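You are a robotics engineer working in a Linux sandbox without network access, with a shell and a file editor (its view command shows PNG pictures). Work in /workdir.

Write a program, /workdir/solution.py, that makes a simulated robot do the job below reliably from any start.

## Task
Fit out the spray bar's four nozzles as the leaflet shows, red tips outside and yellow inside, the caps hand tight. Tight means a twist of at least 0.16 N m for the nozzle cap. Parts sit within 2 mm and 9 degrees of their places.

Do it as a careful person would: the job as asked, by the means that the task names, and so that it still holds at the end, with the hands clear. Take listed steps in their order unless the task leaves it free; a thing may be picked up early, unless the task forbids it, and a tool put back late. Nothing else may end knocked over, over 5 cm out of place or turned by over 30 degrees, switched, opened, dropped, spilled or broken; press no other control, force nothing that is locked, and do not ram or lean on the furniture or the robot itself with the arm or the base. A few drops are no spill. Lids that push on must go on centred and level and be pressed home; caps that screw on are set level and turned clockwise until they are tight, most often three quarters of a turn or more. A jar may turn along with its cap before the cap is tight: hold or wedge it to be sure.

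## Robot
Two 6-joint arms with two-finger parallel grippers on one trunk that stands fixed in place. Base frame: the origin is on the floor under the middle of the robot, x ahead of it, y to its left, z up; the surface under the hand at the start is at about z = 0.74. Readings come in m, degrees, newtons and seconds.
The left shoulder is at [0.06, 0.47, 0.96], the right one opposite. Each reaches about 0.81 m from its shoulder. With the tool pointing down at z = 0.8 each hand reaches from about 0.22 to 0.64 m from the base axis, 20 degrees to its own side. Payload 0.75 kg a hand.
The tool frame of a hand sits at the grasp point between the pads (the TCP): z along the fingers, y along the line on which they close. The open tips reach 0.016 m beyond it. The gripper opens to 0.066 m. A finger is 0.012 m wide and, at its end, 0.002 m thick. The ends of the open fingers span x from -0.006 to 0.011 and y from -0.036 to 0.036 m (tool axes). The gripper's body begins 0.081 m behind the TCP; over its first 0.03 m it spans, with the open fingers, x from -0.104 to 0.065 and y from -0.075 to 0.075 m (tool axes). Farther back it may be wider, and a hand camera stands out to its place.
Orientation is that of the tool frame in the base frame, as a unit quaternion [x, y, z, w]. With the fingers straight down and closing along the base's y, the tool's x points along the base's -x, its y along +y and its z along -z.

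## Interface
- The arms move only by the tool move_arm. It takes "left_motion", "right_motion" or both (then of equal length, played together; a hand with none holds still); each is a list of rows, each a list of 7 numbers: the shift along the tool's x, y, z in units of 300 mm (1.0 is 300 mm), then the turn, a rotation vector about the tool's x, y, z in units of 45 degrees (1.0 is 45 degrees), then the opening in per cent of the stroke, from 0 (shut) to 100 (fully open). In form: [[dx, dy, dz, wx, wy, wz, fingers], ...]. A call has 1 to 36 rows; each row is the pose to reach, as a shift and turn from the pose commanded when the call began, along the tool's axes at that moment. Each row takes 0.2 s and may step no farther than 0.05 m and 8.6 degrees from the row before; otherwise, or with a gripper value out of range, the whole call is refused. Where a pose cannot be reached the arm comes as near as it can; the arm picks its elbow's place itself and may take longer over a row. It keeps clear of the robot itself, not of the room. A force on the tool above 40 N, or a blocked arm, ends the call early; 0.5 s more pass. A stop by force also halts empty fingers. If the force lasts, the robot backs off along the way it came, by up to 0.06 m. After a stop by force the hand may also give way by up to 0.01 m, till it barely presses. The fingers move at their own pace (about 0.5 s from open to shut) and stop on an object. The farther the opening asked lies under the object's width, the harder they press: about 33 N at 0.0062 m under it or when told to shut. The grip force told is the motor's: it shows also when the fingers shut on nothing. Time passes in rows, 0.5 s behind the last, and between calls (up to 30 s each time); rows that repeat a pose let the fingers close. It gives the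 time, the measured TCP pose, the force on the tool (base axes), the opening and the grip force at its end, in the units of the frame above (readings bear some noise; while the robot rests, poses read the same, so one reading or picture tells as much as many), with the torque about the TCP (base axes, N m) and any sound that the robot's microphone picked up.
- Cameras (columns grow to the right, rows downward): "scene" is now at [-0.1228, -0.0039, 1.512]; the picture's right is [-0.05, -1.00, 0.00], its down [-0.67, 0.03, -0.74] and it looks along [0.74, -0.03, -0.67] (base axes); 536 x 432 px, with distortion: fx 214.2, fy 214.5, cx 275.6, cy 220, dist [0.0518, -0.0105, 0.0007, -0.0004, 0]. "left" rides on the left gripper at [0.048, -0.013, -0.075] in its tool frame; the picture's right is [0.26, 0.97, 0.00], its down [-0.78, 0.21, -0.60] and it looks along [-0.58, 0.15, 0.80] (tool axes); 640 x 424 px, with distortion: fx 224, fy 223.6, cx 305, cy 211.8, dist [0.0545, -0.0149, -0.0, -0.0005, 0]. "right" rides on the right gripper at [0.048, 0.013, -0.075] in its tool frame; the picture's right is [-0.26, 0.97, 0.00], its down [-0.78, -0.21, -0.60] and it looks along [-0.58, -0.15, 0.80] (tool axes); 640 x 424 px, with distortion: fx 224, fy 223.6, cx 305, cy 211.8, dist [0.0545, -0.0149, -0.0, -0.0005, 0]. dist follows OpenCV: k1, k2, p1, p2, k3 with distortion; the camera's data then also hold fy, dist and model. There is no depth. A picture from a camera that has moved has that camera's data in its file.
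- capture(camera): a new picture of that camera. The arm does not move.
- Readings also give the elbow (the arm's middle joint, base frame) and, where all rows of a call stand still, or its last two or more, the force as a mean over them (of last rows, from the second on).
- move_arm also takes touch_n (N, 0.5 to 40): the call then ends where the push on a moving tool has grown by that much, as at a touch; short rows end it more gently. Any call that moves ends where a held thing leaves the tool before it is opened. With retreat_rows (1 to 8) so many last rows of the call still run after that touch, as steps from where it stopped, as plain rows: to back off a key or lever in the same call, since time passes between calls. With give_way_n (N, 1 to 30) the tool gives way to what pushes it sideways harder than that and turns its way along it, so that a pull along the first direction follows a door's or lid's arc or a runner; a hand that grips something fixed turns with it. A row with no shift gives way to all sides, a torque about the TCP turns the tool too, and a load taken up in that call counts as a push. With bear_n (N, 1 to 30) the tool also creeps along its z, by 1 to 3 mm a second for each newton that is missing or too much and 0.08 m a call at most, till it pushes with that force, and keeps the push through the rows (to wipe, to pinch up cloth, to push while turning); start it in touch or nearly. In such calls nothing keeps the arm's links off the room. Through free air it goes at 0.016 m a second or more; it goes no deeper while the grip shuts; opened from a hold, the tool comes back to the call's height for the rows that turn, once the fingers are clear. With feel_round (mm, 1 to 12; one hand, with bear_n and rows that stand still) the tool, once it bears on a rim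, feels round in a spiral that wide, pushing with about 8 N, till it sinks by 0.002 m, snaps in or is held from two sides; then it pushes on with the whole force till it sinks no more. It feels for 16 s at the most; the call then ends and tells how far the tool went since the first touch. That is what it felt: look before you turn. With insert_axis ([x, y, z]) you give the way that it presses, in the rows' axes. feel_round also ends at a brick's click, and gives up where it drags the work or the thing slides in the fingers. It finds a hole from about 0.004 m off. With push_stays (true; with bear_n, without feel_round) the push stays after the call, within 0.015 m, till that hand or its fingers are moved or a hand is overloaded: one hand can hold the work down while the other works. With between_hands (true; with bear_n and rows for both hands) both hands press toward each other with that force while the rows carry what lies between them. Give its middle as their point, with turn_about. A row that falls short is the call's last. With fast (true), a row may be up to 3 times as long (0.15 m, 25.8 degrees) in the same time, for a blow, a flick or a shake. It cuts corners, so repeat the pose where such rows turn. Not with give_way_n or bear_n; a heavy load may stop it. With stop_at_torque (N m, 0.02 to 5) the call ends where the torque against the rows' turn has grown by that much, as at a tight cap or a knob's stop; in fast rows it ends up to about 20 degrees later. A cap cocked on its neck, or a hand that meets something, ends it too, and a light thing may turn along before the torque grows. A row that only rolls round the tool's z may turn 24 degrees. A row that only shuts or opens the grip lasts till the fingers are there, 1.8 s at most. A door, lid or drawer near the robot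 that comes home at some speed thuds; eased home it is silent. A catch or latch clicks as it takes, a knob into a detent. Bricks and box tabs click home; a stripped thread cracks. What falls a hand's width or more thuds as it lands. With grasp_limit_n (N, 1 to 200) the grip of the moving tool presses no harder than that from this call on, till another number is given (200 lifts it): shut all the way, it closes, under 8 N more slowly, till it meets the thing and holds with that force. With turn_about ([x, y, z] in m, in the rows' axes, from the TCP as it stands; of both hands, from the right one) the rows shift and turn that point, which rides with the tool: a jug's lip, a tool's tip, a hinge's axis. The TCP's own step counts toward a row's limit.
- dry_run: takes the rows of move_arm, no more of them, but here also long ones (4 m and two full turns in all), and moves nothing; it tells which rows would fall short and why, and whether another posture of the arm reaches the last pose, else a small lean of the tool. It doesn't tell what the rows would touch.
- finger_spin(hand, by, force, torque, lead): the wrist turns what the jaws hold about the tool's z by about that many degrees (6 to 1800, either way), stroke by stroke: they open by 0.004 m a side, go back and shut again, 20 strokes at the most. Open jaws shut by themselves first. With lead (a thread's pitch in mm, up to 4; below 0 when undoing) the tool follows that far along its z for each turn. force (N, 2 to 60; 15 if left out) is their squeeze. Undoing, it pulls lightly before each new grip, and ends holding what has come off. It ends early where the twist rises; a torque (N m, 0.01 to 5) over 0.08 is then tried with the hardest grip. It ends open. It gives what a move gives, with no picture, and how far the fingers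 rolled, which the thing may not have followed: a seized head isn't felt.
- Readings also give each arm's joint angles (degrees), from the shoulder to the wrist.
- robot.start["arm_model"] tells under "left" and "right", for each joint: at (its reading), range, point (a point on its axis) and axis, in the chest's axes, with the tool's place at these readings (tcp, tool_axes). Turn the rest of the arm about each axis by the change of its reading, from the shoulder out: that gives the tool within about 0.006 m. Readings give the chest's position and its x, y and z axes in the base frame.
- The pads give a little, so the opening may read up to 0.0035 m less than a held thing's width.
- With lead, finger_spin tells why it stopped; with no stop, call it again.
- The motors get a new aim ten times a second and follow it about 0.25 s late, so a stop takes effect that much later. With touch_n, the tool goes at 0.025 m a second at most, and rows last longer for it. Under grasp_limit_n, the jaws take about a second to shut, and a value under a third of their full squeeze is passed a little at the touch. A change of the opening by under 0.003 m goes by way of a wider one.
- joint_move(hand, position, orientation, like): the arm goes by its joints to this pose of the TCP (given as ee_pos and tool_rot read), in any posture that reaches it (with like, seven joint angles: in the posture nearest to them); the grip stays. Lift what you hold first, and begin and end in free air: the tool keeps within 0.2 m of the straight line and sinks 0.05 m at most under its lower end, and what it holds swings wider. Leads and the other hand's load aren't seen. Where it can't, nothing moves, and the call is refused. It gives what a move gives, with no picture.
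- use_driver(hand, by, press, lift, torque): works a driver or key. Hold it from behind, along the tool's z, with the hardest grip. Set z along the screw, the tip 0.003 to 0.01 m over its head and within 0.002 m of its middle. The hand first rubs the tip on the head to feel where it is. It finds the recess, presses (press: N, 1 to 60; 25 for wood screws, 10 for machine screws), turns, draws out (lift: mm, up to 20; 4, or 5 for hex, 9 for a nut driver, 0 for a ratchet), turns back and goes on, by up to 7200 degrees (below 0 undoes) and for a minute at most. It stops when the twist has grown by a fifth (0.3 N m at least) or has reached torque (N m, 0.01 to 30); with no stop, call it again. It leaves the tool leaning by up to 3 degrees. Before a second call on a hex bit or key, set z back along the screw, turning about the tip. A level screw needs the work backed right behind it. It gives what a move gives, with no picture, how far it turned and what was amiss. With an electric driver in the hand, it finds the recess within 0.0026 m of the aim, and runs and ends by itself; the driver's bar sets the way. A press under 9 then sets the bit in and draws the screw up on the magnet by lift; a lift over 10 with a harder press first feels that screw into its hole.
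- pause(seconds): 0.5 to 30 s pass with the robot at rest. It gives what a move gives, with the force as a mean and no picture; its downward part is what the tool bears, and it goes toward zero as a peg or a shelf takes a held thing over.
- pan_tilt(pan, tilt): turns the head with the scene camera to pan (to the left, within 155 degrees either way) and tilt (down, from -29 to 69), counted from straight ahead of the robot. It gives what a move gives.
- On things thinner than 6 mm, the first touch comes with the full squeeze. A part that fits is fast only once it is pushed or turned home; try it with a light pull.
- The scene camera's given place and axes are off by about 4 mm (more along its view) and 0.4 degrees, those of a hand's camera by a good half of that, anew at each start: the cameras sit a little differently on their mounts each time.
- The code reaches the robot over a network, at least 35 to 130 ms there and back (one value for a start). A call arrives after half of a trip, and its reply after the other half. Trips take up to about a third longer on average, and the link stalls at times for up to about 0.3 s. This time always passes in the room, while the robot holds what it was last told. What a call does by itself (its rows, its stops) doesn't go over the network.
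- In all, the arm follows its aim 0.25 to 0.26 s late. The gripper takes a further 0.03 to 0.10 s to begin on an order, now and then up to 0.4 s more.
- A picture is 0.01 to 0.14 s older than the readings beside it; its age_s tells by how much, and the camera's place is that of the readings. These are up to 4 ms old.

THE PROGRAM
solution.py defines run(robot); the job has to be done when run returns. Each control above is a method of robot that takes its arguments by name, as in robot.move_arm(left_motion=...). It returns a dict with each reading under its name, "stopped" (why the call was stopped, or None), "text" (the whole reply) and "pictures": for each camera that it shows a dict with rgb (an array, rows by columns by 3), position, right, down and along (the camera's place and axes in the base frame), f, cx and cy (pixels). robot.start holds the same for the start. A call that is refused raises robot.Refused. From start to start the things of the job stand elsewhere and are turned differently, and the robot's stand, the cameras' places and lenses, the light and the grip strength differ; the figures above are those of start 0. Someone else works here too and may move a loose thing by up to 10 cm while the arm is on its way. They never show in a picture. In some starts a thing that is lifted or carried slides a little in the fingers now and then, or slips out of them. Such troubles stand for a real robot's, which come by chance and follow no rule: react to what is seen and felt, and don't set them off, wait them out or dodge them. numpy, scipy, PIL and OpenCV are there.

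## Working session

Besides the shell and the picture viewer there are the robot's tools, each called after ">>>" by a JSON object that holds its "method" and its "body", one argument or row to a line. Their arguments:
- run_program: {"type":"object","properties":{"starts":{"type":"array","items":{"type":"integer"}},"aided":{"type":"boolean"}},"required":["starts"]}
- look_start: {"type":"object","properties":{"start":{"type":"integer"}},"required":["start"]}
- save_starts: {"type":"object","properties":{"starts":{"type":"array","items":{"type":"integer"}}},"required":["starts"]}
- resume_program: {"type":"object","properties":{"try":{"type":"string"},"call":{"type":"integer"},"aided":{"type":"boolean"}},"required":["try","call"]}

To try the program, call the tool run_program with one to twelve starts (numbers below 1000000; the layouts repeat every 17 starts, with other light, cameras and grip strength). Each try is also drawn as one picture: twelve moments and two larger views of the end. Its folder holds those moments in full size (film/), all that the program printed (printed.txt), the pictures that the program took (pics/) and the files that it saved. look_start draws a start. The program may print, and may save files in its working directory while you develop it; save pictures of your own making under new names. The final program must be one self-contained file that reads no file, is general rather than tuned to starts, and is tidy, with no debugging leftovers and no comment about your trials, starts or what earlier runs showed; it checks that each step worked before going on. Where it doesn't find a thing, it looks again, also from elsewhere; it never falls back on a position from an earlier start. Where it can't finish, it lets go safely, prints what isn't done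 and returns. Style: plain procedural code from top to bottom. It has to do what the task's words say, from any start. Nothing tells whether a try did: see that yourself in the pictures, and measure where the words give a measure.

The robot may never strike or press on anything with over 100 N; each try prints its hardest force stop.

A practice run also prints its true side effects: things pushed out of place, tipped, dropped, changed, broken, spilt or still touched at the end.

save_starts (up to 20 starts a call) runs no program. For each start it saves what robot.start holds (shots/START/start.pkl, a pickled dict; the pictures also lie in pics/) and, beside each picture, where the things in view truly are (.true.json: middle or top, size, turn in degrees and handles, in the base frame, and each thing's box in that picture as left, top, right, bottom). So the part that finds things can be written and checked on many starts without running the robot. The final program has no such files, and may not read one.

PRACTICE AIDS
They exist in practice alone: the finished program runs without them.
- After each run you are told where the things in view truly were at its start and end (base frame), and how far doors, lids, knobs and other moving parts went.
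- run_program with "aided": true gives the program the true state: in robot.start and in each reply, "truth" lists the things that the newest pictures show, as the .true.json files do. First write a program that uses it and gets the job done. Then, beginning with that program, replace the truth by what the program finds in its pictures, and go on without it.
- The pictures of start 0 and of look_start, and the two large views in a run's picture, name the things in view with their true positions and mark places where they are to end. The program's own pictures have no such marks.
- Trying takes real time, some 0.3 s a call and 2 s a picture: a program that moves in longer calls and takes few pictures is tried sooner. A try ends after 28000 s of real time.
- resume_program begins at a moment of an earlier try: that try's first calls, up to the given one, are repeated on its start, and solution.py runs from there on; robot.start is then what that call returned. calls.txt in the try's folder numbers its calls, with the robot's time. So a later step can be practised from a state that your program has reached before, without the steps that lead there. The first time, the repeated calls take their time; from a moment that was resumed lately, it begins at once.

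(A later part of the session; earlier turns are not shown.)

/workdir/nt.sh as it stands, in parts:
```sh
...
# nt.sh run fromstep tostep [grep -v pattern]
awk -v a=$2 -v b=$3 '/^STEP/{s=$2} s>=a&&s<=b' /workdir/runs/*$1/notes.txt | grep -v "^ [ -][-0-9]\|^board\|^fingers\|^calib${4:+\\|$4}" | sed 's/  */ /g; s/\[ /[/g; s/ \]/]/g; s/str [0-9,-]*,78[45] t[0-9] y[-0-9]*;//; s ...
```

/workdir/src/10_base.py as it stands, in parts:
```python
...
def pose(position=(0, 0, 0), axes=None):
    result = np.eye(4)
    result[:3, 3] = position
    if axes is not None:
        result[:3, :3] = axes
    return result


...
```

>>> {"method": "run_program", "body": {
  "starts": [34,39,40,49,38,42,41],
  "aided": true
}}

```text
start 34: the program ran to its end; ended at 2747 s after 1399 calls; force stops 0; side effects: none; picture: runs/028_start34/film.png
truly, at the start (base frame, m): nozzle strainer middle [0.416, 0.444, 0.752], turned -18.0 degrees; swirl core middle [0.458, 0.193, 0.758], turned 150.0 degrees; red spray tip middle [0.397, -0.113, 0.761], turned -97.0 degrees; nozzle strainer middle [0.42, 0.11, 0.766], turned 74.0 degrees; swirl core middle [0.49, 0.435, 0.747], turned -2.0 degrees; yellow spray tip middle [0.297, -0.193, 0.748], turned 110.0 degrees; nozzle strainer middle [0.329, 0.267, 0.766], turned -161.0 degrees; swirl core middle [0.494, 0.381, 0.758], turned 179.0 degrees; yellow spray tip middle [0.325, -0.128, 0.761], turned -101.0 degrees; nozzle strainer middle [0.285, 0.319, 0.752], turned 78.0 degrees; red spray tip middle [0.49, 0.13, 0.761], turned 161.0 degrees; nozzle cap middle [0.494, -0.171, 0.763], turned 151.0 degrees; nozzle cap middle [0.374, 0.235, 0.763], turned 128.0 degrees; nozzle cap middle [0.494, -0.106, 0.763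], turned 25.0 degrees; nozzle cap middle [0.356, -0.239, 0.749], turned 157.0 degrees; blue spray tip middle [0.44, 0.05, 0.761], turned -90.0 degrees
truly, at the end (base frame, m): yellow spray tip middle [0.297, -0.193, 0.748], turned 110.0 degrees; swirl core middle [0.53, 0.155, 0.8], turned -137.0 degrees; red spray tip middle [0.53, 0.246, 0.811], turned 60.0 degrees; nozzle cap middle [0.53, 0.065, 0.803], turned -145.0 degrees; nozzle cap middle [0.53, 0.245, 0.803], turned 158.0 degrees; nozzle cap middle [0.53, 0.155, 0.803], turned -14.0 degrees; nozzle cap middle [0.364, -0.117, 0.763], turned 105.0 degrees; service kit box left front ear middle [0.376, -0.48, 0.741], turned to -0.0 degrees (shut 90.0, open 0.0); spark plug packet middle [0.43, -0.375, 0.75], turned -6.0 degrees; service kit box wall top middle [0.351, -0.6, 0.741], turned to -0.0 degrees (shut 90.0, open 0.0); service kit box inner wall middle [0.325, -0.6, 0.741], turned to -0.0 degrees (shut 90.0, open 0.0); service kit box left side middle [0.463, -0.48, 0.741], turned to 0.0 degrees (shut 90.0, open 0.0); service kit box front wall middle [0.378, -0.6, 0.741], turned to -0.0 degrees (shut 90.0, open 0.0); service kit box middle [0.463, -0.6, 0.741], turned -90.0 degrees; service kit box left back ear middle [0.548, -0.48, 0.741], turned to 0.0 degrees (shut 90.0, open 0.0); fuel filter packet middle [0.55, -0.375, 0.75], turned -85.0 degrees
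truly, parts that move: service kit box left front ear turns from 90 (shut) to 0 (open) degrees: -0 at the start, -0 to -0 on the way, -0 at the end; service kit box inner wall turns from 90 (shut) to 0 (open) degrees: -0 at the start, -0 to -0 on the way, -0 at the end; service kit box wall top turns from 90 (shut) to 0 (open) degrees: -0 at the start, -0 to -0 on the way, -0 at the end; service kit box front wall turns from 90 (shut) to 0 (open) degrees: -0 at the start, -0 to -0 on the way, -0 at the end; service kit box left side turns from 90 (shut) to 0 (open) degrees: 0 at the start, 0 to 0 on the way, 0 at the end; service kit box left back ear turns from 90 (shut) to 0 (open) degrees: 0 at the start, 0 to 0 on the way, 0 at the end; service kit box left lid wing turns from 90 (shut) to 0 (open) degrees: 0 at the start, 0 to 0 on the way, 0 at the end; service kit box back wall turns from 90 (shut) to 0 (open) degrees: -0 at the start, -0 to -0 on the way, -0 at the end
Looking again, as the fingers missed a cap.
Looking again, as the fingers did not get down to a cap.
Looking again, as the fingers did not get down to a cap.
Looking again, as the fingers did not get down to a cap.
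Looking again, as the fingers did not get down to a cap.

start 39: the program ran to its end; ended at 1743 s after 778 calls; force stops 0; side effects: none; picture: runs/028_start39/film.png
truly, at the start (base frame, m): nozzle strainer middle [0.579, 0.273, 0.766], turned -114.0 degrees; swirl core middle [0.544, -0.199, 0.758], turned 69.0 degrees; red spray tip middle [0.464, 0.031, 0.761], turned -101.0 degrees; nozzle strainer middle [0.538, 0.021, 0.766], turned -23.0 degrees; swirl core middle [0.478, -0.181, 0.758], turned 17.0 degrees; yellow spray tip middle [0.542, -0.302, 0.761], turned -5.0 degrees; nozzle strainer middle [0.521, 0.318, 0.766], turned -139.0 degrees; swirl core middle [0.371, 0.178, 0.758], turned -43.0 degrees; yellow spray tip middle [0.415, -0.308, 0.761], turned 70.0 degrees; nozzle strainer middle [0.335, 0.121, 0.752], turned -95.0 degrees; swirl core middle [0.347, 0.09, 0.747], turned 30.0 degrees; red spray tip middle [0.41, 0.02, 0.761], turned 7.0 degrees; nozzle cap middle [0.398, 0.082, 0.763], turned 120.0 degrees; nozzle cap middle [0.51, 0.179, 0.763], turned 157.0 degrees; nozzle cap middle [0.332, -0.253, 0.755], turned -83.0 degrees; nozzle cap middle [0.468, -0.344, 0.749], turned 36.0 degrees
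truly, at the end (base frame, m): swirl core middle [0.588, 0.134, 0.804], turned 91.0 degrees; yellow spray tip middle [0.383, -0.169, 0.761], turned 172.0 degrees; red spray tip middle [0.41, 0.02, 0.761], turned 7.0 degrees; nozzle cap middle [0.398, 0.082, 0.763], turned 120.0 degrees; nozzle cap middle [0.51, 0.179, 0.763], turned 157.0 degrees; nozzle cap middle [0.332, -0.253, 0.755], turned -83.0 degrees; nozzle cap middle [0.468, -0.344, 0.749], turned 36.0 degrees; spark plug packet middle [0.48, -0.475, 0.75], turned -6.0 degrees; service kit box left front ear middle [0.426, -0.58, 0.741], turned to -0.0 degrees (shut 90.0, open 0.0); service kit box left side middle [0.514, -0.58, 0.741], turned to 0.0 degrees (shut 90.0, open 0.0); service kit box inner wall middle [0.375, -0.7, 0.741], turned to -0.0 degrees (shut 90.0, open 0.0); service kit box wall top middle [0.401, -0.7, 0.741], turned to -0.0 degrees (shut 90.0, open 0.0); service kit box front wall middle [0.428, -0.7, 0.741], turned to -0.0 degrees (shut 90.0, open 0.0); fuel filter packet middle [0.6, -0.475, 0.75], turned -85.0 degrees; blue spray tip middle [0.49, -0.234, 0.761], turned -90.0 degrees; service kit box left back ear middle [0.598, -0.58, 0.741], turned to 0.0 degrees (shut 90.0, open 0.0)
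truly, parts that move: service kit box left front ear turns from 90 (shut) to 0 (open) degrees: -0 at the start, -0 to -0 on the way, -0 at the end; service kit box left side turns from 90 (shut) to 0 (open) degrees: 0 at the start, 0 to 0 on the way, 0 at the end; service kit box left back ear turns from 90 (shut) to 0 (open) degrees: 0 at the start, 0 to 0 on the way, 0 at the end; service kit box left lid wing turns from 90 (shut) to 0 (open) degrees: 0 at the start, 0 to 0 on the way, 0 at the end; service kit box inner wall turns from 90 (shut) to 0 (open) degrees: -0 at the start, -0 to -0 on the way, -0 at the end; service kit box wall top turns from 90 (shut) to 0 (open) degrees: -0 at the start, -0 to -0 on the way, -0 at the end; service kit box front wall turns from 90 (shut) to 0 (open) degrees: -0 at the start, -0 to -0 on the way, -0 at the end; service kit box back wall turns from 90 (shut) to 0 (open) degrees: -0 at the start, -0 to -0 on the way, -0 at the end
Looking again, as the fingers did not get down to a core.
Looking again, as the fingers did not get down to a core.
Looking again, as the fingers did not get down to a core.
Looking again, as the robot reports: stopped in row 6 (right hand): the held thing left the tool; the commanded pose is now the measured one.
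Looking again, as a yellow is not where it was.

start 40: the program ran to its end; ended at 1994 s after 923 calls; force stops 0; side effects: none; picture: runs/028_start40/film.png
truly, at the start (base frame, m): nozzle strainer middle [0.357, 0.259, 0.766], turned 73.0 degrees; swirl core middle [0.297, -0.244, 0.747], turned 167.0 degrees; red spray tip middle [0.451, -0.428, 0.748], turned 94.0 degrees; nozzle strainer middle [0.46, 0.25, 0.766], turned 118.0 degrees; swirl core middle [0.408, 0.061, 0.758], turned 100.0 degrees; yellow spray tip middle [0.487, -0.23, 0.761], turned 85.0 degrees; nozzle strainer middle [0.327, -0.116, 0.766], turned -88.0 degrees; yellow spray tip middle [0.408, -0.206, 0.761], turned -112.0 degrees; nozzle strainer middle [0.404, 0.22, 0.766], turned 111.0 degrees; swirl core middle [0.345, 0.048, 0.758], turned -97.0 degrees; red spray tip middle [0.29, -0.16, 0.748], turned 18.0 degrees; nozzle cap middle [0.288, -0.012, 0.755], turned -86.0 degrees; nozzle cap middle [0.379, -0.141, 0.763], turned -109.0 degrees; nozzle cap middle [0.35, -0.265, 0.763], turned -38.0 degrees; nozzle cap middle [0.42, -0.022, 0.763], turned 42.0 degrees; blue spray tip middle [0.44, -0.1, 0.761], turned -90.0 degrees
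truly, at the end (base frame, m): yellow spray tip middle [0.529, -0.085, 0.811], turned 119.0 degrees; yellow spray tip middle [0.529, 0.005, 0.811], turned -65.0 degrees; red spray tip middle [0.529, 0.094, 0.803], turned -98.0 degrees; nozzle cap middle [0.53, 0.095, 0.803], turned 73.0 degrees; nozzle cap middle [0.53, -0.085, 0.803], turned -79.0 degrees; nozzle cap middle [0.53, -0.175, 0.803], turned -142.0 degrees; nozzle cap middle [0.53, 0.005, 0.803], turned -17.0 degrees; spark plug packet middle [0.43, -0.525, 0.75], turned -6.0 degrees; service kit box left front ear middle [0.376, -0.63, 0.741], turned to -0.0 degrees (shut 90.0, open 0.0); service kit box left side middle [0.463, -0.63, 0.741], turned to 0.0 degrees (shut 90.0, open 0.0); blue spray tip middle [0.44, -0.284, 0.761], turned -90.0 degrees; fuel filter packet middle [0.55, -0.525, 0.75], turned -85.0 degrees; service kit box left back ear middle [0.548, -0.63, 0.741], turned to 0.0 degrees (shut 90.0, open 0.0); service kit box inner wall middle [0.325, -0.75, 0.741], turned to -0.0 degrees (shut 90.0, open 0.0); service kit box wall top middle [0.351, -0.75, 0.741], turned to -0.0 degrees (shut 90.0, open 0.0); service kit box front wall middle [0.378, -0.75, 0.741], turned to -0.0 degrees (shut 90.0, open 0.0)
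truly, parts that move: service kit box left front ear turns from 90 (shut) to 0 (open) degrees: -0 at the start, -0 to -0 on the way, -0 at the end; service kit box left side turns from 90 (shut) to 0 (open) degrees: 0 at the start, 0 to 0 on the way, 0 at the end; service kit box left back ear turns from 90 (shut) to 0 (open) degrees: 0 at the start, 0 to 0 on the way, 0 at the end; service kit box inner wall turns from 90 (shut) to 0 (open) degrees: -0 at the start, -0 to -0 on the way, -0 at the end; service kit box wall top turns from 90 (shut) to 0 (open) degrees: -0 at the start, -0 to -0 on the way, -0 at the end; service kit box front wall turns from 90 (shut) to 0 (open) degrees: -0 at the start, -0 to -0 on the way, -0 at the end

start 49: the program ran to its end; ended at 1734 s after 919 calls; force stops 0; side effects: none; picture: runs/028_start49/film.png
truly, at the start (base frame, m): nozzle strainer middle [0.409, 0.276, 0.766], turned 98.0 degrees; swirl core middle [0.482, -0.086, 0.758], turned 171.0 degrees; red spray tip middle [0.423, 0.144, 0.761], turned -37.0 degrees; nozzle strainer middle [0.481, 0.298, 0.752], turned 120.0 degrees; swirl core middle [0.3, 0.034, 0.747], turned -87.0 degrees; yellow spray tip middle [0.286, -0.167, 0.748], turned 60.0 degrees; nozzle strainer middle [0.332, 0.254, 0.766], turned 92.0 degrees; swirl core middle [0.402, -0.135, 0.758], turned 51.0 degrees; yellow spray tip middle [0.325, 0.083, 0.761], turned 83.0 degrees; nozzle strainer middle [0.45, 0.238, 0.766], turned 39.0 degrees; swirl core middle [0.378, 0.067, 0.758], turned -45.0 degrees; red spray tip middle [0.309, -0.113, 0.761], turned 9.0 degrees; nozzle cap middle [0.466, -0.039, 0.763], turned 177.0 degrees; nozzle cap middle [0.359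, -0.221, 0.763], turned -23.0 degrees; nozzle cap middle [0.293, -0.24, 0.756], turned -110.0 degrees; nozzle cap middle [0.483, -0.41, 0.749], turned 89.0 degrees
truly, at the end (base frame, m): swirl core middle [0.53, 0.113, 0.81], turned 60.0 degrees; yellow spray tip middle [0.286, -0.167, 0.748], turned 60.0 degrees; yellow spray tip middle [0.325, 0.083, 0.761], turned 83.0 degrees; red spray tip middle [0.309, -0.113, 0.761], turned 9.0 degrees; nozzle cap middle [0.466, -0.039, 0.763], turned 177.0 degrees; nozzle cap middle [0.359, -0.221, 0.763], turned -23.0 degrees; nozzle cap middle [0.293, -0.24, 0.756], turned -110.0 degrees; nozzle cap middle [0.483, -0.41, 0.749], turned 89.0 degrees; spark plug packet middle [0.43, -0.525, 0.75], turned -6.0 degrees; service kit box left front ear middle [0.376, -0.63, 0.741], turned to -0.0 degrees (shut 90.0, open 0.0); service kit box left side middle [0.463, -0.63, 0.741], turned to 0.0 degrees (shut 90.0, open 0.0); blue spray tip middle [0.44, -0.284, 0.761], turned -90.0 degrees; fuel filter packet middle [0.55, -0.525, 0.75], turned -85.0 degrees; service kit box left back ear middle [0.548, -0.63, 0.741], turned to 0.0 degrees (shut 90.0, open 0.0); service kit box inner wall middle [0.325, -0.75, 0.741], turned to -0.0 degrees (shut 90.0, open 0.0); service kit box wall top middle [0.351, -0.75, 0.741], turned to -0.0 degrees (shut 90.0, open 0.0)
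truly, parts that move: service kit box left front ear turns from 90 (shut) to 0 (open) degrees: -0 at the start, -0 to -0 on the way, -0 at the end; service kit box left side turns from 90 (shut) to 0 (open) degrees: 0 at the start, 0 to 0 on the way, 0 at the end; service kit box left back ear turns from 90 (shut) to 0 (open) degrees: 0 at the start, 0 to 0 on the way, 0 at the end; service kit box left lid wing turns from 90 (shut) to 0 (open) degrees: 0 at the start, 0 to 0 on the way, 0 at the end; service kit box front wall turns from 90 (shut) to 0 (open) degrees: -0 at the start, -0 to -0 on the way, -0 at the end; service kit box wall top turns from 90 (shut) to 0 (open) degrees: -0 at the start, -0 to -0 on the way, -0 at the end; service kit box inner wall turns from 90 (shut) to 0 (open) degrees: -0 at the start, -0 to -0 on the way, -0 at the end
Looking again, as the robot reports: stopped in row 25 (left hand): the held thing left the tool; the commanded pose is now the measured one.
Looking again, as the robot reports: stopped in row 7 (left hand): the held thing left the tool; the commanded pose is now the measured one.
Looking again, as the robot reports: stopped in row 4 (left hand): the held thing left the tool; the commanded pose is now the measured one.
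Looking again, as a core is not where it was.

start 38: the program ran to its end; ended at 887 s after 430 calls; force stops 0; side effects: none; picture: runs/028_start38/film.png
truly, at the start (base frame, m): nozzle strainer middle [0.306, -0.089, 0.766], turned -142.0 degrees; swirl core middle [0.345, 0.064, 0.758], turned 93.0 degrees; red spray tip middle [0.431, -0.32, 0.748], turned -47.0 degrees; nozzle strainer middle [0.481, 0.364, 0.766], turned -127.0 degrees; swirl core middle [0.442, 0.349, 0.758], turned -67.0 degrees; yellow spray tip middle [0.421, -0.031, 0.761], turned -51.0 degrees; nozzle strainer middle [0.481, -0.067, 0.766], turned -111.0 degrees; swirl core middle [0.346, 0.406, 0.744], turned -118.0 degrees; yellow spray tip middle [0.323, 0.109, 0.761], turned -95.0 degrees; nozzle strainer middle [0.272, 0.227, 0.746], turned 84.0 degrees; swirl core middle [0.322, 0.322, 0.758], turned -109.0 degrees; red spray tip middle [0.483, -0.291, 0.748], turned 24.0 degrees; nozzle cap middle [0.35, -0.279, 0.756], turned 157.0 degrees; nozzle cap middle [0.417, 0.118, 0.763], turned -95.0 degrees; nozzle cap middle [0.343, 0.004, 0.763], turned -3.0 degrees; nozzle cap middle [0.392, -0.175, 0.763], turned -56.0 degrees
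truly, at the end (base frame, m): swirl core middle [0.345, 0.064, 0.758], turned 93.0 degrees; red spray tip middle [0.431, -0.32, 0.748], turned -47.0 degrees; nozzle strainer middle [0.531, 0.195, 0.784], turned -61.0 degrees; swirl core middle [0.442, 0.349, 0.758], turned -67.0 degrees; swirl core middle [0.346, 0.406, 0.744], turned -118.0 degrees; yellow spray tip middle [0.323, 0.109, 0.761], turned -95.0 degrees; nozzle strainer middle [0.272, 0.227, 0.746], turned 84.0 degrees; swirl core middle [0.322, 0.322, 0.758], turned -109.0 degrees; nozzle cap middle [0.35, -0.279, 0.756], turned 157.0 degrees; nozzle cap middle [0.417, 0.118, 0.763], turned -95.0 degrees; nozzle cap middle [0.343, 0.004, 0.763], turned -3.0 degrees; nozzle cap middle [0.392, -0.175, 0.763], turned -56.0 degrees; service kit box left front ear middle [0.376, -0.53, 0.741], turned to -0.0 degrees (shut 90.0, open 0.0); spark plug packet middle [0.43, -0.425, 0.75], turned -6.0 degrees; service kit box left side middle [0.464, -0.53, 0.741], turned to 0.0 degrees (shut 90.0, open 0.0); service kit box inner wall middle [0.325, -0.65, 0.741], turned to -0.0 degrees (shut 90.0, open 0.0)
truly, parts that move: service kit box left front ear turns from 90 (shut) to 0 (open) degrees: -0 at the start, -0 to -0 on the way, -0 at the end; service kit box left side turns from 90 (shut) to 0 (open) degrees: 0 at the start, 0 to 0 on the way, 0 at the end; service kit box left back ear turns from 90 (shut) to 0 (open) degrees: 0 at the start, 0 to 0 on the way, 0 at the end; service kit box inner wall turns from 90 (shut) to 0 (open) degrees: -0 at the start, -0 to -0 on the way, -0 at the end; service kit box wall top turns from 90 (shut) to 0 (open) degrees: -0 at the start, -0 to -0 on the way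, -0 at the end; service kit box front wall turns from 90 (shut) to 0 (open) degrees: -0 at the start, -0 to -0 on the way, -0 at the end
Looking again, as no loose strainer was found.
Looking again, as no loose strainer was found.
Looking again, as no loose strainer was found.
Looking again, as no loose strainer was found.
Looking again, as no loose strainer was found.

start 42: the program ran to its end; ended at 2265 s after 1034 calls; force stops 0; side effects: none; picture: runs/028_start42/film.png
truly, at the start (base frame, m): nozzle strainer middle [0.407, 0.243, 0.766], turned -29.0 degrees; swirl core middle [0.293, 0.014, 0.744], turned -111.0 degrees; nozzle strainer middle [0.316, 0.193, 0.766], turned -152.0 degrees; swirl core middle [0.507, 0.139, 0.758], turned -91.0 degrees; yellow spray tip middle [0.393, -0.078, 0.761], turned -73.0 degrees; nozzle strainer middle [0.479, -0.163, 0.766], turned 103.0 degrees; swirl core middle [0.429, 0.072, 0.758], turned 39.0 degrees; yellow spray tip middle [0.288, -0.21, 0.748], turned -19.0 degrees; swirl core middle [0.505, 0.216, 0.758], turned 165.0 degrees; red spray tip middle [0.328, -0.237, 0.761], turned 33.0 degrees; nozzle cap middle [0.356, -0.398, 0.749], turned 41.0 degrees; nozzle cap middle [0.281, -0.093, 0.755], turned 87.0 degrees; nozzle cap middle [0.369, -0.033, 0.763], turned 143.0 degrees; nozzle cap middle [0.335, -0.316, 0.763], turned 178.0 degrees; blue spray tip middle [0.44, -0.1, 0.761], turned -90.0 degrees; blue spray tip middle [0.44, -0.284, 0.761], turned -90.0 degrees
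truly, at the end (base frame, m): yellow spray tip middle [0.53, 0.005, 0.811], turned -35.0 degrees; yellow spray tip middle [0.53, -0.085, 0.811], turned 180.0 degrees; red spray tip middle [0.53, 0.095, 0.811], turned -151.0 degrees; nozzle cap middle [0.53, -0.175, 0.803], turned 169.0 degrees; nozzle cap middle [0.53, 0.005, 0.803], turned 82.0 degrees; nozzle cap middle [0.53, 0.095, 0.803], turned 32.0 degrees; nozzle cap middle [0.53, -0.085, 0.803], turned -72.0 degrees; spark plug packet middle [0.43, -0.525, 0.75], turned -6.0 degrees; service kit box left front ear middle [0.376, -0.63, 0.741], turned to -0.0 degrees (shut 90.0, open 0.0); service kit box left side middle [0.463, -0.63, 0.741], turned to 0.0 degrees (shut 90.0, open 0.0); blue spray tip middle [0.44, -0.284, 0.761], turned -90.0 degrees; fuel filter packet middle [0.55, -0.525, 0.75], turned -85.0 degrees; service kit box left back ear middle [0.548, -0.63, 0.741], turned to 0.0 degrees (shut 90.0, open 0.0); service kit box inner wall middle [0.325, -0.75, 0.741], turned to -0.0 degrees (shut 90.0, open 0.0); service kit box wall top middle [0.351, -0.75, 0.741], turned to -0.0 degrees (shut 90.0, open 0.0); service kit box front wall middle [0.378, -0.75, 0.741], turned to -0.0 degrees (shut 90.0, open 0.0)
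truly, parts that move: service kit box left front ear turns from 90 (shut) to 0 (open) degrees: -0 at the start, -0 to -0 on the way, -0 at the end; service kit box left side turns from 90 (shut) to 0 (open) degrees: 0 at the start, 0 to 0 on the way, 0 at the end; service kit box left back ear turns from 90 (shut) to 0 (open) degrees: 0 at the start, 0 to 0 on the way, 0 at the end; service kit box inner wall turns from 90 (shut) to 0 (open) degrees: -0 at the start, -0 to -0 on the way, -0 at the end; service kit box wall top turns from 90 (shut) to 0 (open) degrees: -0 at the start, -0 to -0 on the way, -0 at the end; service kit box front wall turns from 90 (shut) to 0 (open) degrees: -0 at the start, -0 to -0 on the way, -0 at the end; service kit box left lid wing turns from 90 (shut) to 0 (open) degrees: 0 at the start, 0 to 0 on the way, 0 at the end; service kit box back wall turns from 90 (shut) to 0 (open) degrees: -0 at the start, -0 to -0 on the way, -0 at the end
Looking again, as a cap is not where it was.

start 41: the program ran to its end; ended at 2394 s after 1217 calls; force stops 0; side effects: none; picture: runs/028_start41/film.png
truly, at the start (base frame, m): nozzle strainer middle [0.48, 0.346, 0.752], turned 98.0 degrees; swirl core middle [0.42, 0.011, 0.758], turned 33.0 degrees; red spray tip middle [0.37, -0.09, 0.761], turned 18.0 degrees; nozzle strainer middle [0.371, 0.149, 0.766], turned 126.0 degrees; nozzle strainer middle [0.398, 0.309, 0.766], turned 160.0 degrees; swirl core middle [0.544, 0.326, 0.758], turned -88.0 degrees; yellow spray tip middle [0.384, -0.026, 0.761], turned -114.0 degrees; nozzle strainer middle [0.532, 0.193, 0.766], turned 164.0 degrees; swirl core middle [0.338, 0.232, 0.744], turned 26.0 degrees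; red spray tip middle [0.375, 0.085, 0.761], turned 48.0 degrees; nozzle cap middle [0.515, -0.334, 0.749], turned -174.0 degrees; nozzle cap middle [0.579, -0.209, 0.763], turned -114.0 degrees; nozzle cap middle [0.435, -0.059, 0.763], turned -154.0 degrees; nozzle cap middle [0.418, -0.286, 0.763], turned 91.0 degrees; blue spray tip middle [0.49, -0.05, 0.761], turned -90.0 degrees; blue spray tip middle [0.49, -0.234, 0.761], turned -90.0 degrees
truly, at the end (base frame, m): red spray tip middle [0.58, 0.145, 0.811], turned 147.0 degrees; nozzle cap middle [0.515, -0.334, 0.749], turned -174.0 degrees; nozzle cap middle [0.58, 0.055, 0.803], turned -10.0 degrees; nozzle cap middle [0.58, 0.145, 0.803], turned -121.0 degrees; nozzle cap middle [0.412, -0.113, 0.763], turned -116.0 degrees; spark plug packet middle [0.48, -0.475, 0.75], turned -6.0 degrees; service kit box left front ear middle [0.426, -0.58, 0.741], turned to -0.0 degrees (shut 90.0, open 0.0); service kit box left side middle [0.514, -0.58, 0.741], turned to 0.0 degrees (shut 90.0, open 0.0); service kit box inner wall middle [0.375, -0.7, 0.741], turned to -0.0 degrees (shut 90.0, open 0.0); service kit box wall top middle [0.401, -0.7, 0.741], turned to -0.0 degrees (shut 90.0, open 0.0); service kit box front wall middle [0.428, -0.7, 0.741], turned to -0.0 degrees (shut 90.0, open 0.0); fuel filter packet middle [0.6, -0.475, 0.75], turned -85.0 degrees; service kit box left back ear middle [0.598, -0.58, 0.741], turned to 0.0 degrees (shut 90.0, open 0.0); blue spray tip middle [0.49, -0.234, 0.761], turned -90.0 degrees; service kit box middle [0.514, -0.7, 0.741], turned -90.0 degrees; service kit box back wall middle [0.599, -0.7, 0.741], turned to -0.0 degrees (shut 90.0, open 0.0)
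truly, parts that move: service kit box left front ear turns from 90 (shut) to 0 (open) degrees: -0 at the start, -0 to -0 on the way, -0 at the end; service kit box left side turns from 90 (shut) to 0 (open) degrees: 0 at the start, 0 to 0 on the way, 0 at the end; service kit box inner wall turns from 90 (shut) to 0 (open) degrees: -0 at the start, -0 to -0 on the way, -0 at the end; service kit box wall top turns from 90 (shut) to 0 (open) degrees: -0 at the start, -0 to -0 on the way, -0 at the end; service kit box front wall turns from 90 (shut) to 0 (open) degrees: -0 at the start, -0 to -0 on the way, -0 at the end; service kit box left back ear turns from 90 (shut) to 0 (open) degrees: 0 at the start, 0 to 0 on the way, 0 at the end; service kit box left lid wing turns from 90 (shut) to 0 (open) degrees: 0 at the start, 0 to 0 on the way, 0 at the end; service kit box back wall turns from 90 (shut) to 0 (open) degrees: -0 at the start, -0 to -0 on the way, -0 at the end
Looking again, as the fingers missed a cap.
Looking again, as the fingers did not get down to a cap.
Looking again, as the fingers missed a cap.
```

```bash
cd /workdir; grep -h "on neck" runs/028_start40/notes.txt | sed 's/  */ /g; s/\[ /[/g; s/str [0-9,-]*,78[45] t[0-9] y[-0-9]*/S/; s/ y[-0-9]*//g' | cut -c1-150 | head -14
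```

```text
 on neck 37 strainer 0.69 [0.1 -0.54 -0.12] other 0.33 [-1.89 0.49 30.27] 11.47 T:S
 on neck 45 strainer 0.72 [0.55 -0.4 0.04] other 0.34 [-0.4 1.21 27.61] 18.91 T:S
 on neck 53 strainer 0.7 [-0.28 -0.03 -0.01] other 0.39 [-1.64 2.2 23.78] 29.31 T:S
 on neck 61 strainer 0.71 [0.1 0.04 -0.06] other 0.39 [-1.91 0.59 28.03] 27.78 T:S
 on neck 73 core 0.41 [0.23 0.24 0.97] other 0.66 [0.13 -0.15 9.62] 18.51 T:S;cor 530,95,809 t28
 on neck 79 core 0.37 [-0.73 0.24 -4.97] other 0.22 [-3.09 2.11 17.71] 27.07 T:S
 on neck 88 core 0.69 [0.11 -0.2 0.26] other 0.6 [-0.08 0.18 9.34] 1.48 T:cor 530,5,800 t0
 on neck 96 core 0.62 [-0.43 -0.29 -0.09] other 0.58 [-0.53 -0.69 8.45] 18.7 T:cor 530,-86,800 t0
 on neck 105 core 0.7 [0.24 0.03 -0.23] other 0.52 [0.06 -0.37 10.9 ] 3.06 T:cor 531,-175,800 t0
 on neck 116 red 0.7 [0.1 -0.63 -3.03] other 0.76 [-0.05 -0.94 -3.1 ] 7.33 T:S;red 531,94,803 t0
 on neck 125ellow 0.75 [0.27 0.11 2.37] other 0.81 [-0.69 1. 4.85] 12.56 T:yel 531,5,811 t0
 on neck 134ellow 0.73 [-1. 0.33 2.52] other 0.81 [-1.42 -1.22 5.03] 15.43 T:cor 530,-85,800 t0;yel 529,-85,811 t0
 on neck 142 red 0.71 [-0.7 0.8 1.52] other 0.79 [-0.7 -0.79 4.22] 17.39 T:red 530,-175,811 t0;cor 530,-175,800 t0
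 on neck 164 cap 0.79 [-0.14 0.38 0.78] other 0.79 [-0.24 0.47 0.88] 0.44 T:S;red 530,95,803 t0;cap 530,95,808 t0
```

```bash
cd /workdir && cat > nt.sh <<'E'
#!/bin/bash
# nt.sh run fromstep tostep [grep -v pattern]
awk -v a=$2 -v b=$3 '/^STEP/{s=$2} s>=a&&s<=b' /workdir/runs/*$1/notes.txt | grep -v "^ [ -][-0-9]\|^board\|^fingers\|^reset\|^  neck\|^calib${4:+\\|$4}" | sed 's/  */ /g; s/\[ /[/g; s/ \]/]/g; s/str [0-9,-]*,78[45] t[0-9] y[-0-9]*;\?//; s/\( t[0-9]*\) y[-0-9]*/\1/g; s/\(\.[0-9]\)[0-9]\([] ]\)/\1\2/g; s/; the commanded pose.*//' | cut -c1-150
E
./nt.sh 028_start40 4 4 "refit"; echo; ./nt.sh 028_start39 4 7 "refit\|^parts\|direct\|top\|TROUBLE" | head -50
```

```text
STEP 4 core 0 call 177 time 336.0
 inspect core [63, 64, 65, 66] 0.7 [307.9 186.5 758.0] tilt 0.0 48.2 T:cor 307,186,758 t0
 direct 12.0
 touch 0.53
 pick left core [255 32 0] err [0.2 -0.1 -0.7] 2 T:cor 307,186,758 t0
 closed 13.8 [-0.1 -0.0 -0.4]
 in hand 69 0.7 [-0.3 0.0 1.0] turn 2.3 T:cor 530,97,831 t8
 top [531.2 95.7 809.1] foot [-7.4 -0.0 4.6] err [0.2 -0.2 -0.6] 1
 in hand 70 0.6 [-0.4 0.0 1.2] turn 2.0 T:cor 530,95,822 t8
 top [531.0 95.7 808.9] foot [-7.4 0.0 4.6] err [-0.5 -0.6 -0.1] 4
 down core 0 [0.7 0.0 -4.3] left 0.8 71 T:cor 530,95,809 t27
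 open 72 T:cor 530,95,809 t27
 on neck 73 core 0.4 [0.2 0.2 0.9] other 0.6 [0.1 -0.1 9.6] 18.5 T:cor 530,95,809 t28
 indirect -24.27
 touch -9.15
 pick left core [0 30 0] err [0.9 -0.2 1.8] 2 T:cor 530,95,809 t28
 pick left core [0 30 0] err [1.0 -0.7 -0.4] 1 T:cor 530,95,809 t28
 closed 13.8 [0.1 -1.0 -0.6]
 in hand 78 0.8 [-0.1 -0.1 0.4] turn 0.2 T:cor 361,108,769 t7
 set down [362.5 110.0 758.] tilt 2.0 gap -0.2 [-0.1 0.6 -0.9]
 on neck 79 core 0.3 [-0.7 0.2 -4.9] other 0.2 [-3.0 2.1 17.7] 27.0 T:

STEP 4 core 0 call 174 time 360.4
 touch 0.38
 pick left core [225 32 0] err [-0.3 -0.4 -0.3] 2 T:cor 371,178,758 t0
 closed 13.8 [0.1 -0.7 0.1]
 in hand 63 0.6 [1.9 0.0 0.2] turn -1.2 T:cor 581,146,831 t8
 in hand 64 0.7 [1.5 0.1 1.2] turn 3.1 T:cor 581,146,821 t9
 down core 0 [-0.2 -0.7 -4.2] left 1.2 65 T:cor 580,145,808 t10
 open 66 T:cor 580,146,800 t0
 on neck 67 core 0.7 [0.1 -0.1 -1.3] other 0.6 [0.1 -0.4 7.1] 6.1 T:cor 580,146,800 t0
STEP 5 core 1 call 201 time 411.5
 inspect core [69, 70, 71, 72] 0.7 [347.4 89.5 747.0] tilt 38.9 143.4 T:cor 347,90,747 t38
 pick left core [344. 22. -3.] err [-1.9 2.0 -7.7] 5 T:cor 347,90,747 t38
 0.2 -0.1 0. -18.4 -0.3 0.6] 0.7 0.6
call 284
 inspect core [103, 104, 105, 106] 0.7 [347.2 89.7 747.4] tilt 38.6 148.9 T:cor 347,89,747 t37
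 pick left core [170. -28. 3.] err [-1.0 1.6 -5.5] 5 T:cor 347,89,747 t37
 0.2 -0.1 0. -18.6 -0.7 0.6] 0.7 0.6
call 365
 inspect core [137, 138, 139, 140] 0.7 [346.8 89.1 747.5] tilt 38.2 141.1 T:cor 347,89,747 t36
 pick left core [162. -45. 3.] err [1.6 2.7 -2.8] 5 T:cor 347,89,747 t36
 0.2 -0.2 0. -18.5 -0. 0.6] 0.7 0.6
call 446
 inspect core [171, 172, 173, 174] 0.7 [346.9 89.8 746.8] tilt 32.6 175.5 T:cor 347,89,747 t35
 pick right core [363. 33. -3.] err [-0.2 1.1 0.4] 2 T:cor 347,89,747 t35
 closed 14.8 [-0.9 0.7 -0.1]
 in hand 177 0.5 [-0.2 -0.2 -0.0] turn -3.6 T:cor 410,-35,767 t13
 set down [412.3 -32.9 758.] tilt 3.7 gap -0.3 [-0.6 -1.2 -0.8]
 touch 0.32
 pick left core [345 32 0] err [0.5 -0.6 0.8] 2 T:cor 411,-33,758 t0
 closed 13.8 [-0.5 1.1 -1.9]
 in hand 180 0.8 [0.5 -0.1 0.7] turn 0.5 T:cor 579,56,830 t6
 in hand 181 0.7 [1.2 0.0 -1.0] turn -2.0 T:cor 580,56,814 t6
 down core 0 [1.4 0.6 -2.7] left -0.3 182 T:cor 581,55,810 t6
 open 183 T:cor 580,55,800 t0
 on neck 184 core 0.6 [0.3 0.1 -0.2] other 0.5 [0.0 0.1 8.7] 1.9 T:cor 580,55,800 t0
STEP 6 core 2 call 499 time 1143.6
 touch 1.63
 pick right core [345 37 0] err [-0.3 -0.5 -0.3] 1 T:cor 478,-181,758 t0
 closed 13.8 [0. -0.2 -0.]
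 in hand 188 0.6 [1.4 0.0 1.1] turn 5.4 T:cor 580,-33,830 t8;
 in hand 189 0.7 [1.5 0. 0.7] turn -1.4 T:cor 579,-36,813 t9;
 down core 0 [1.5 -1.5 0.7] left 5.8 190 T:cor 583,-34,812 t2;
 down core 1.0 [0.3 0.2 -3.4] left 1.7 191 T:cor 581,-34,808 t3;
 open 192 T:cor 580,-35,800 t0;
 on neck 193 core 0.6 [-0.2 0.1 -0.3] other 0.6 [-0.0 0.1 6.0] 20.7 T:cor 580,-35,800 t0;
STEP 7 core 3 call 531 time 1206.8
 touch 1.08
 pick right core [345 32 0] err [0.9 -0.1 0.5] 2 T:cor 544,-199,758 t0
 closed 13.8 [1.5 -0.0 1.1]
 in hand 197 0.6 [1.9 -0.0 1.0] turn 3.0 T:cor 581,-124,829 t8;
```

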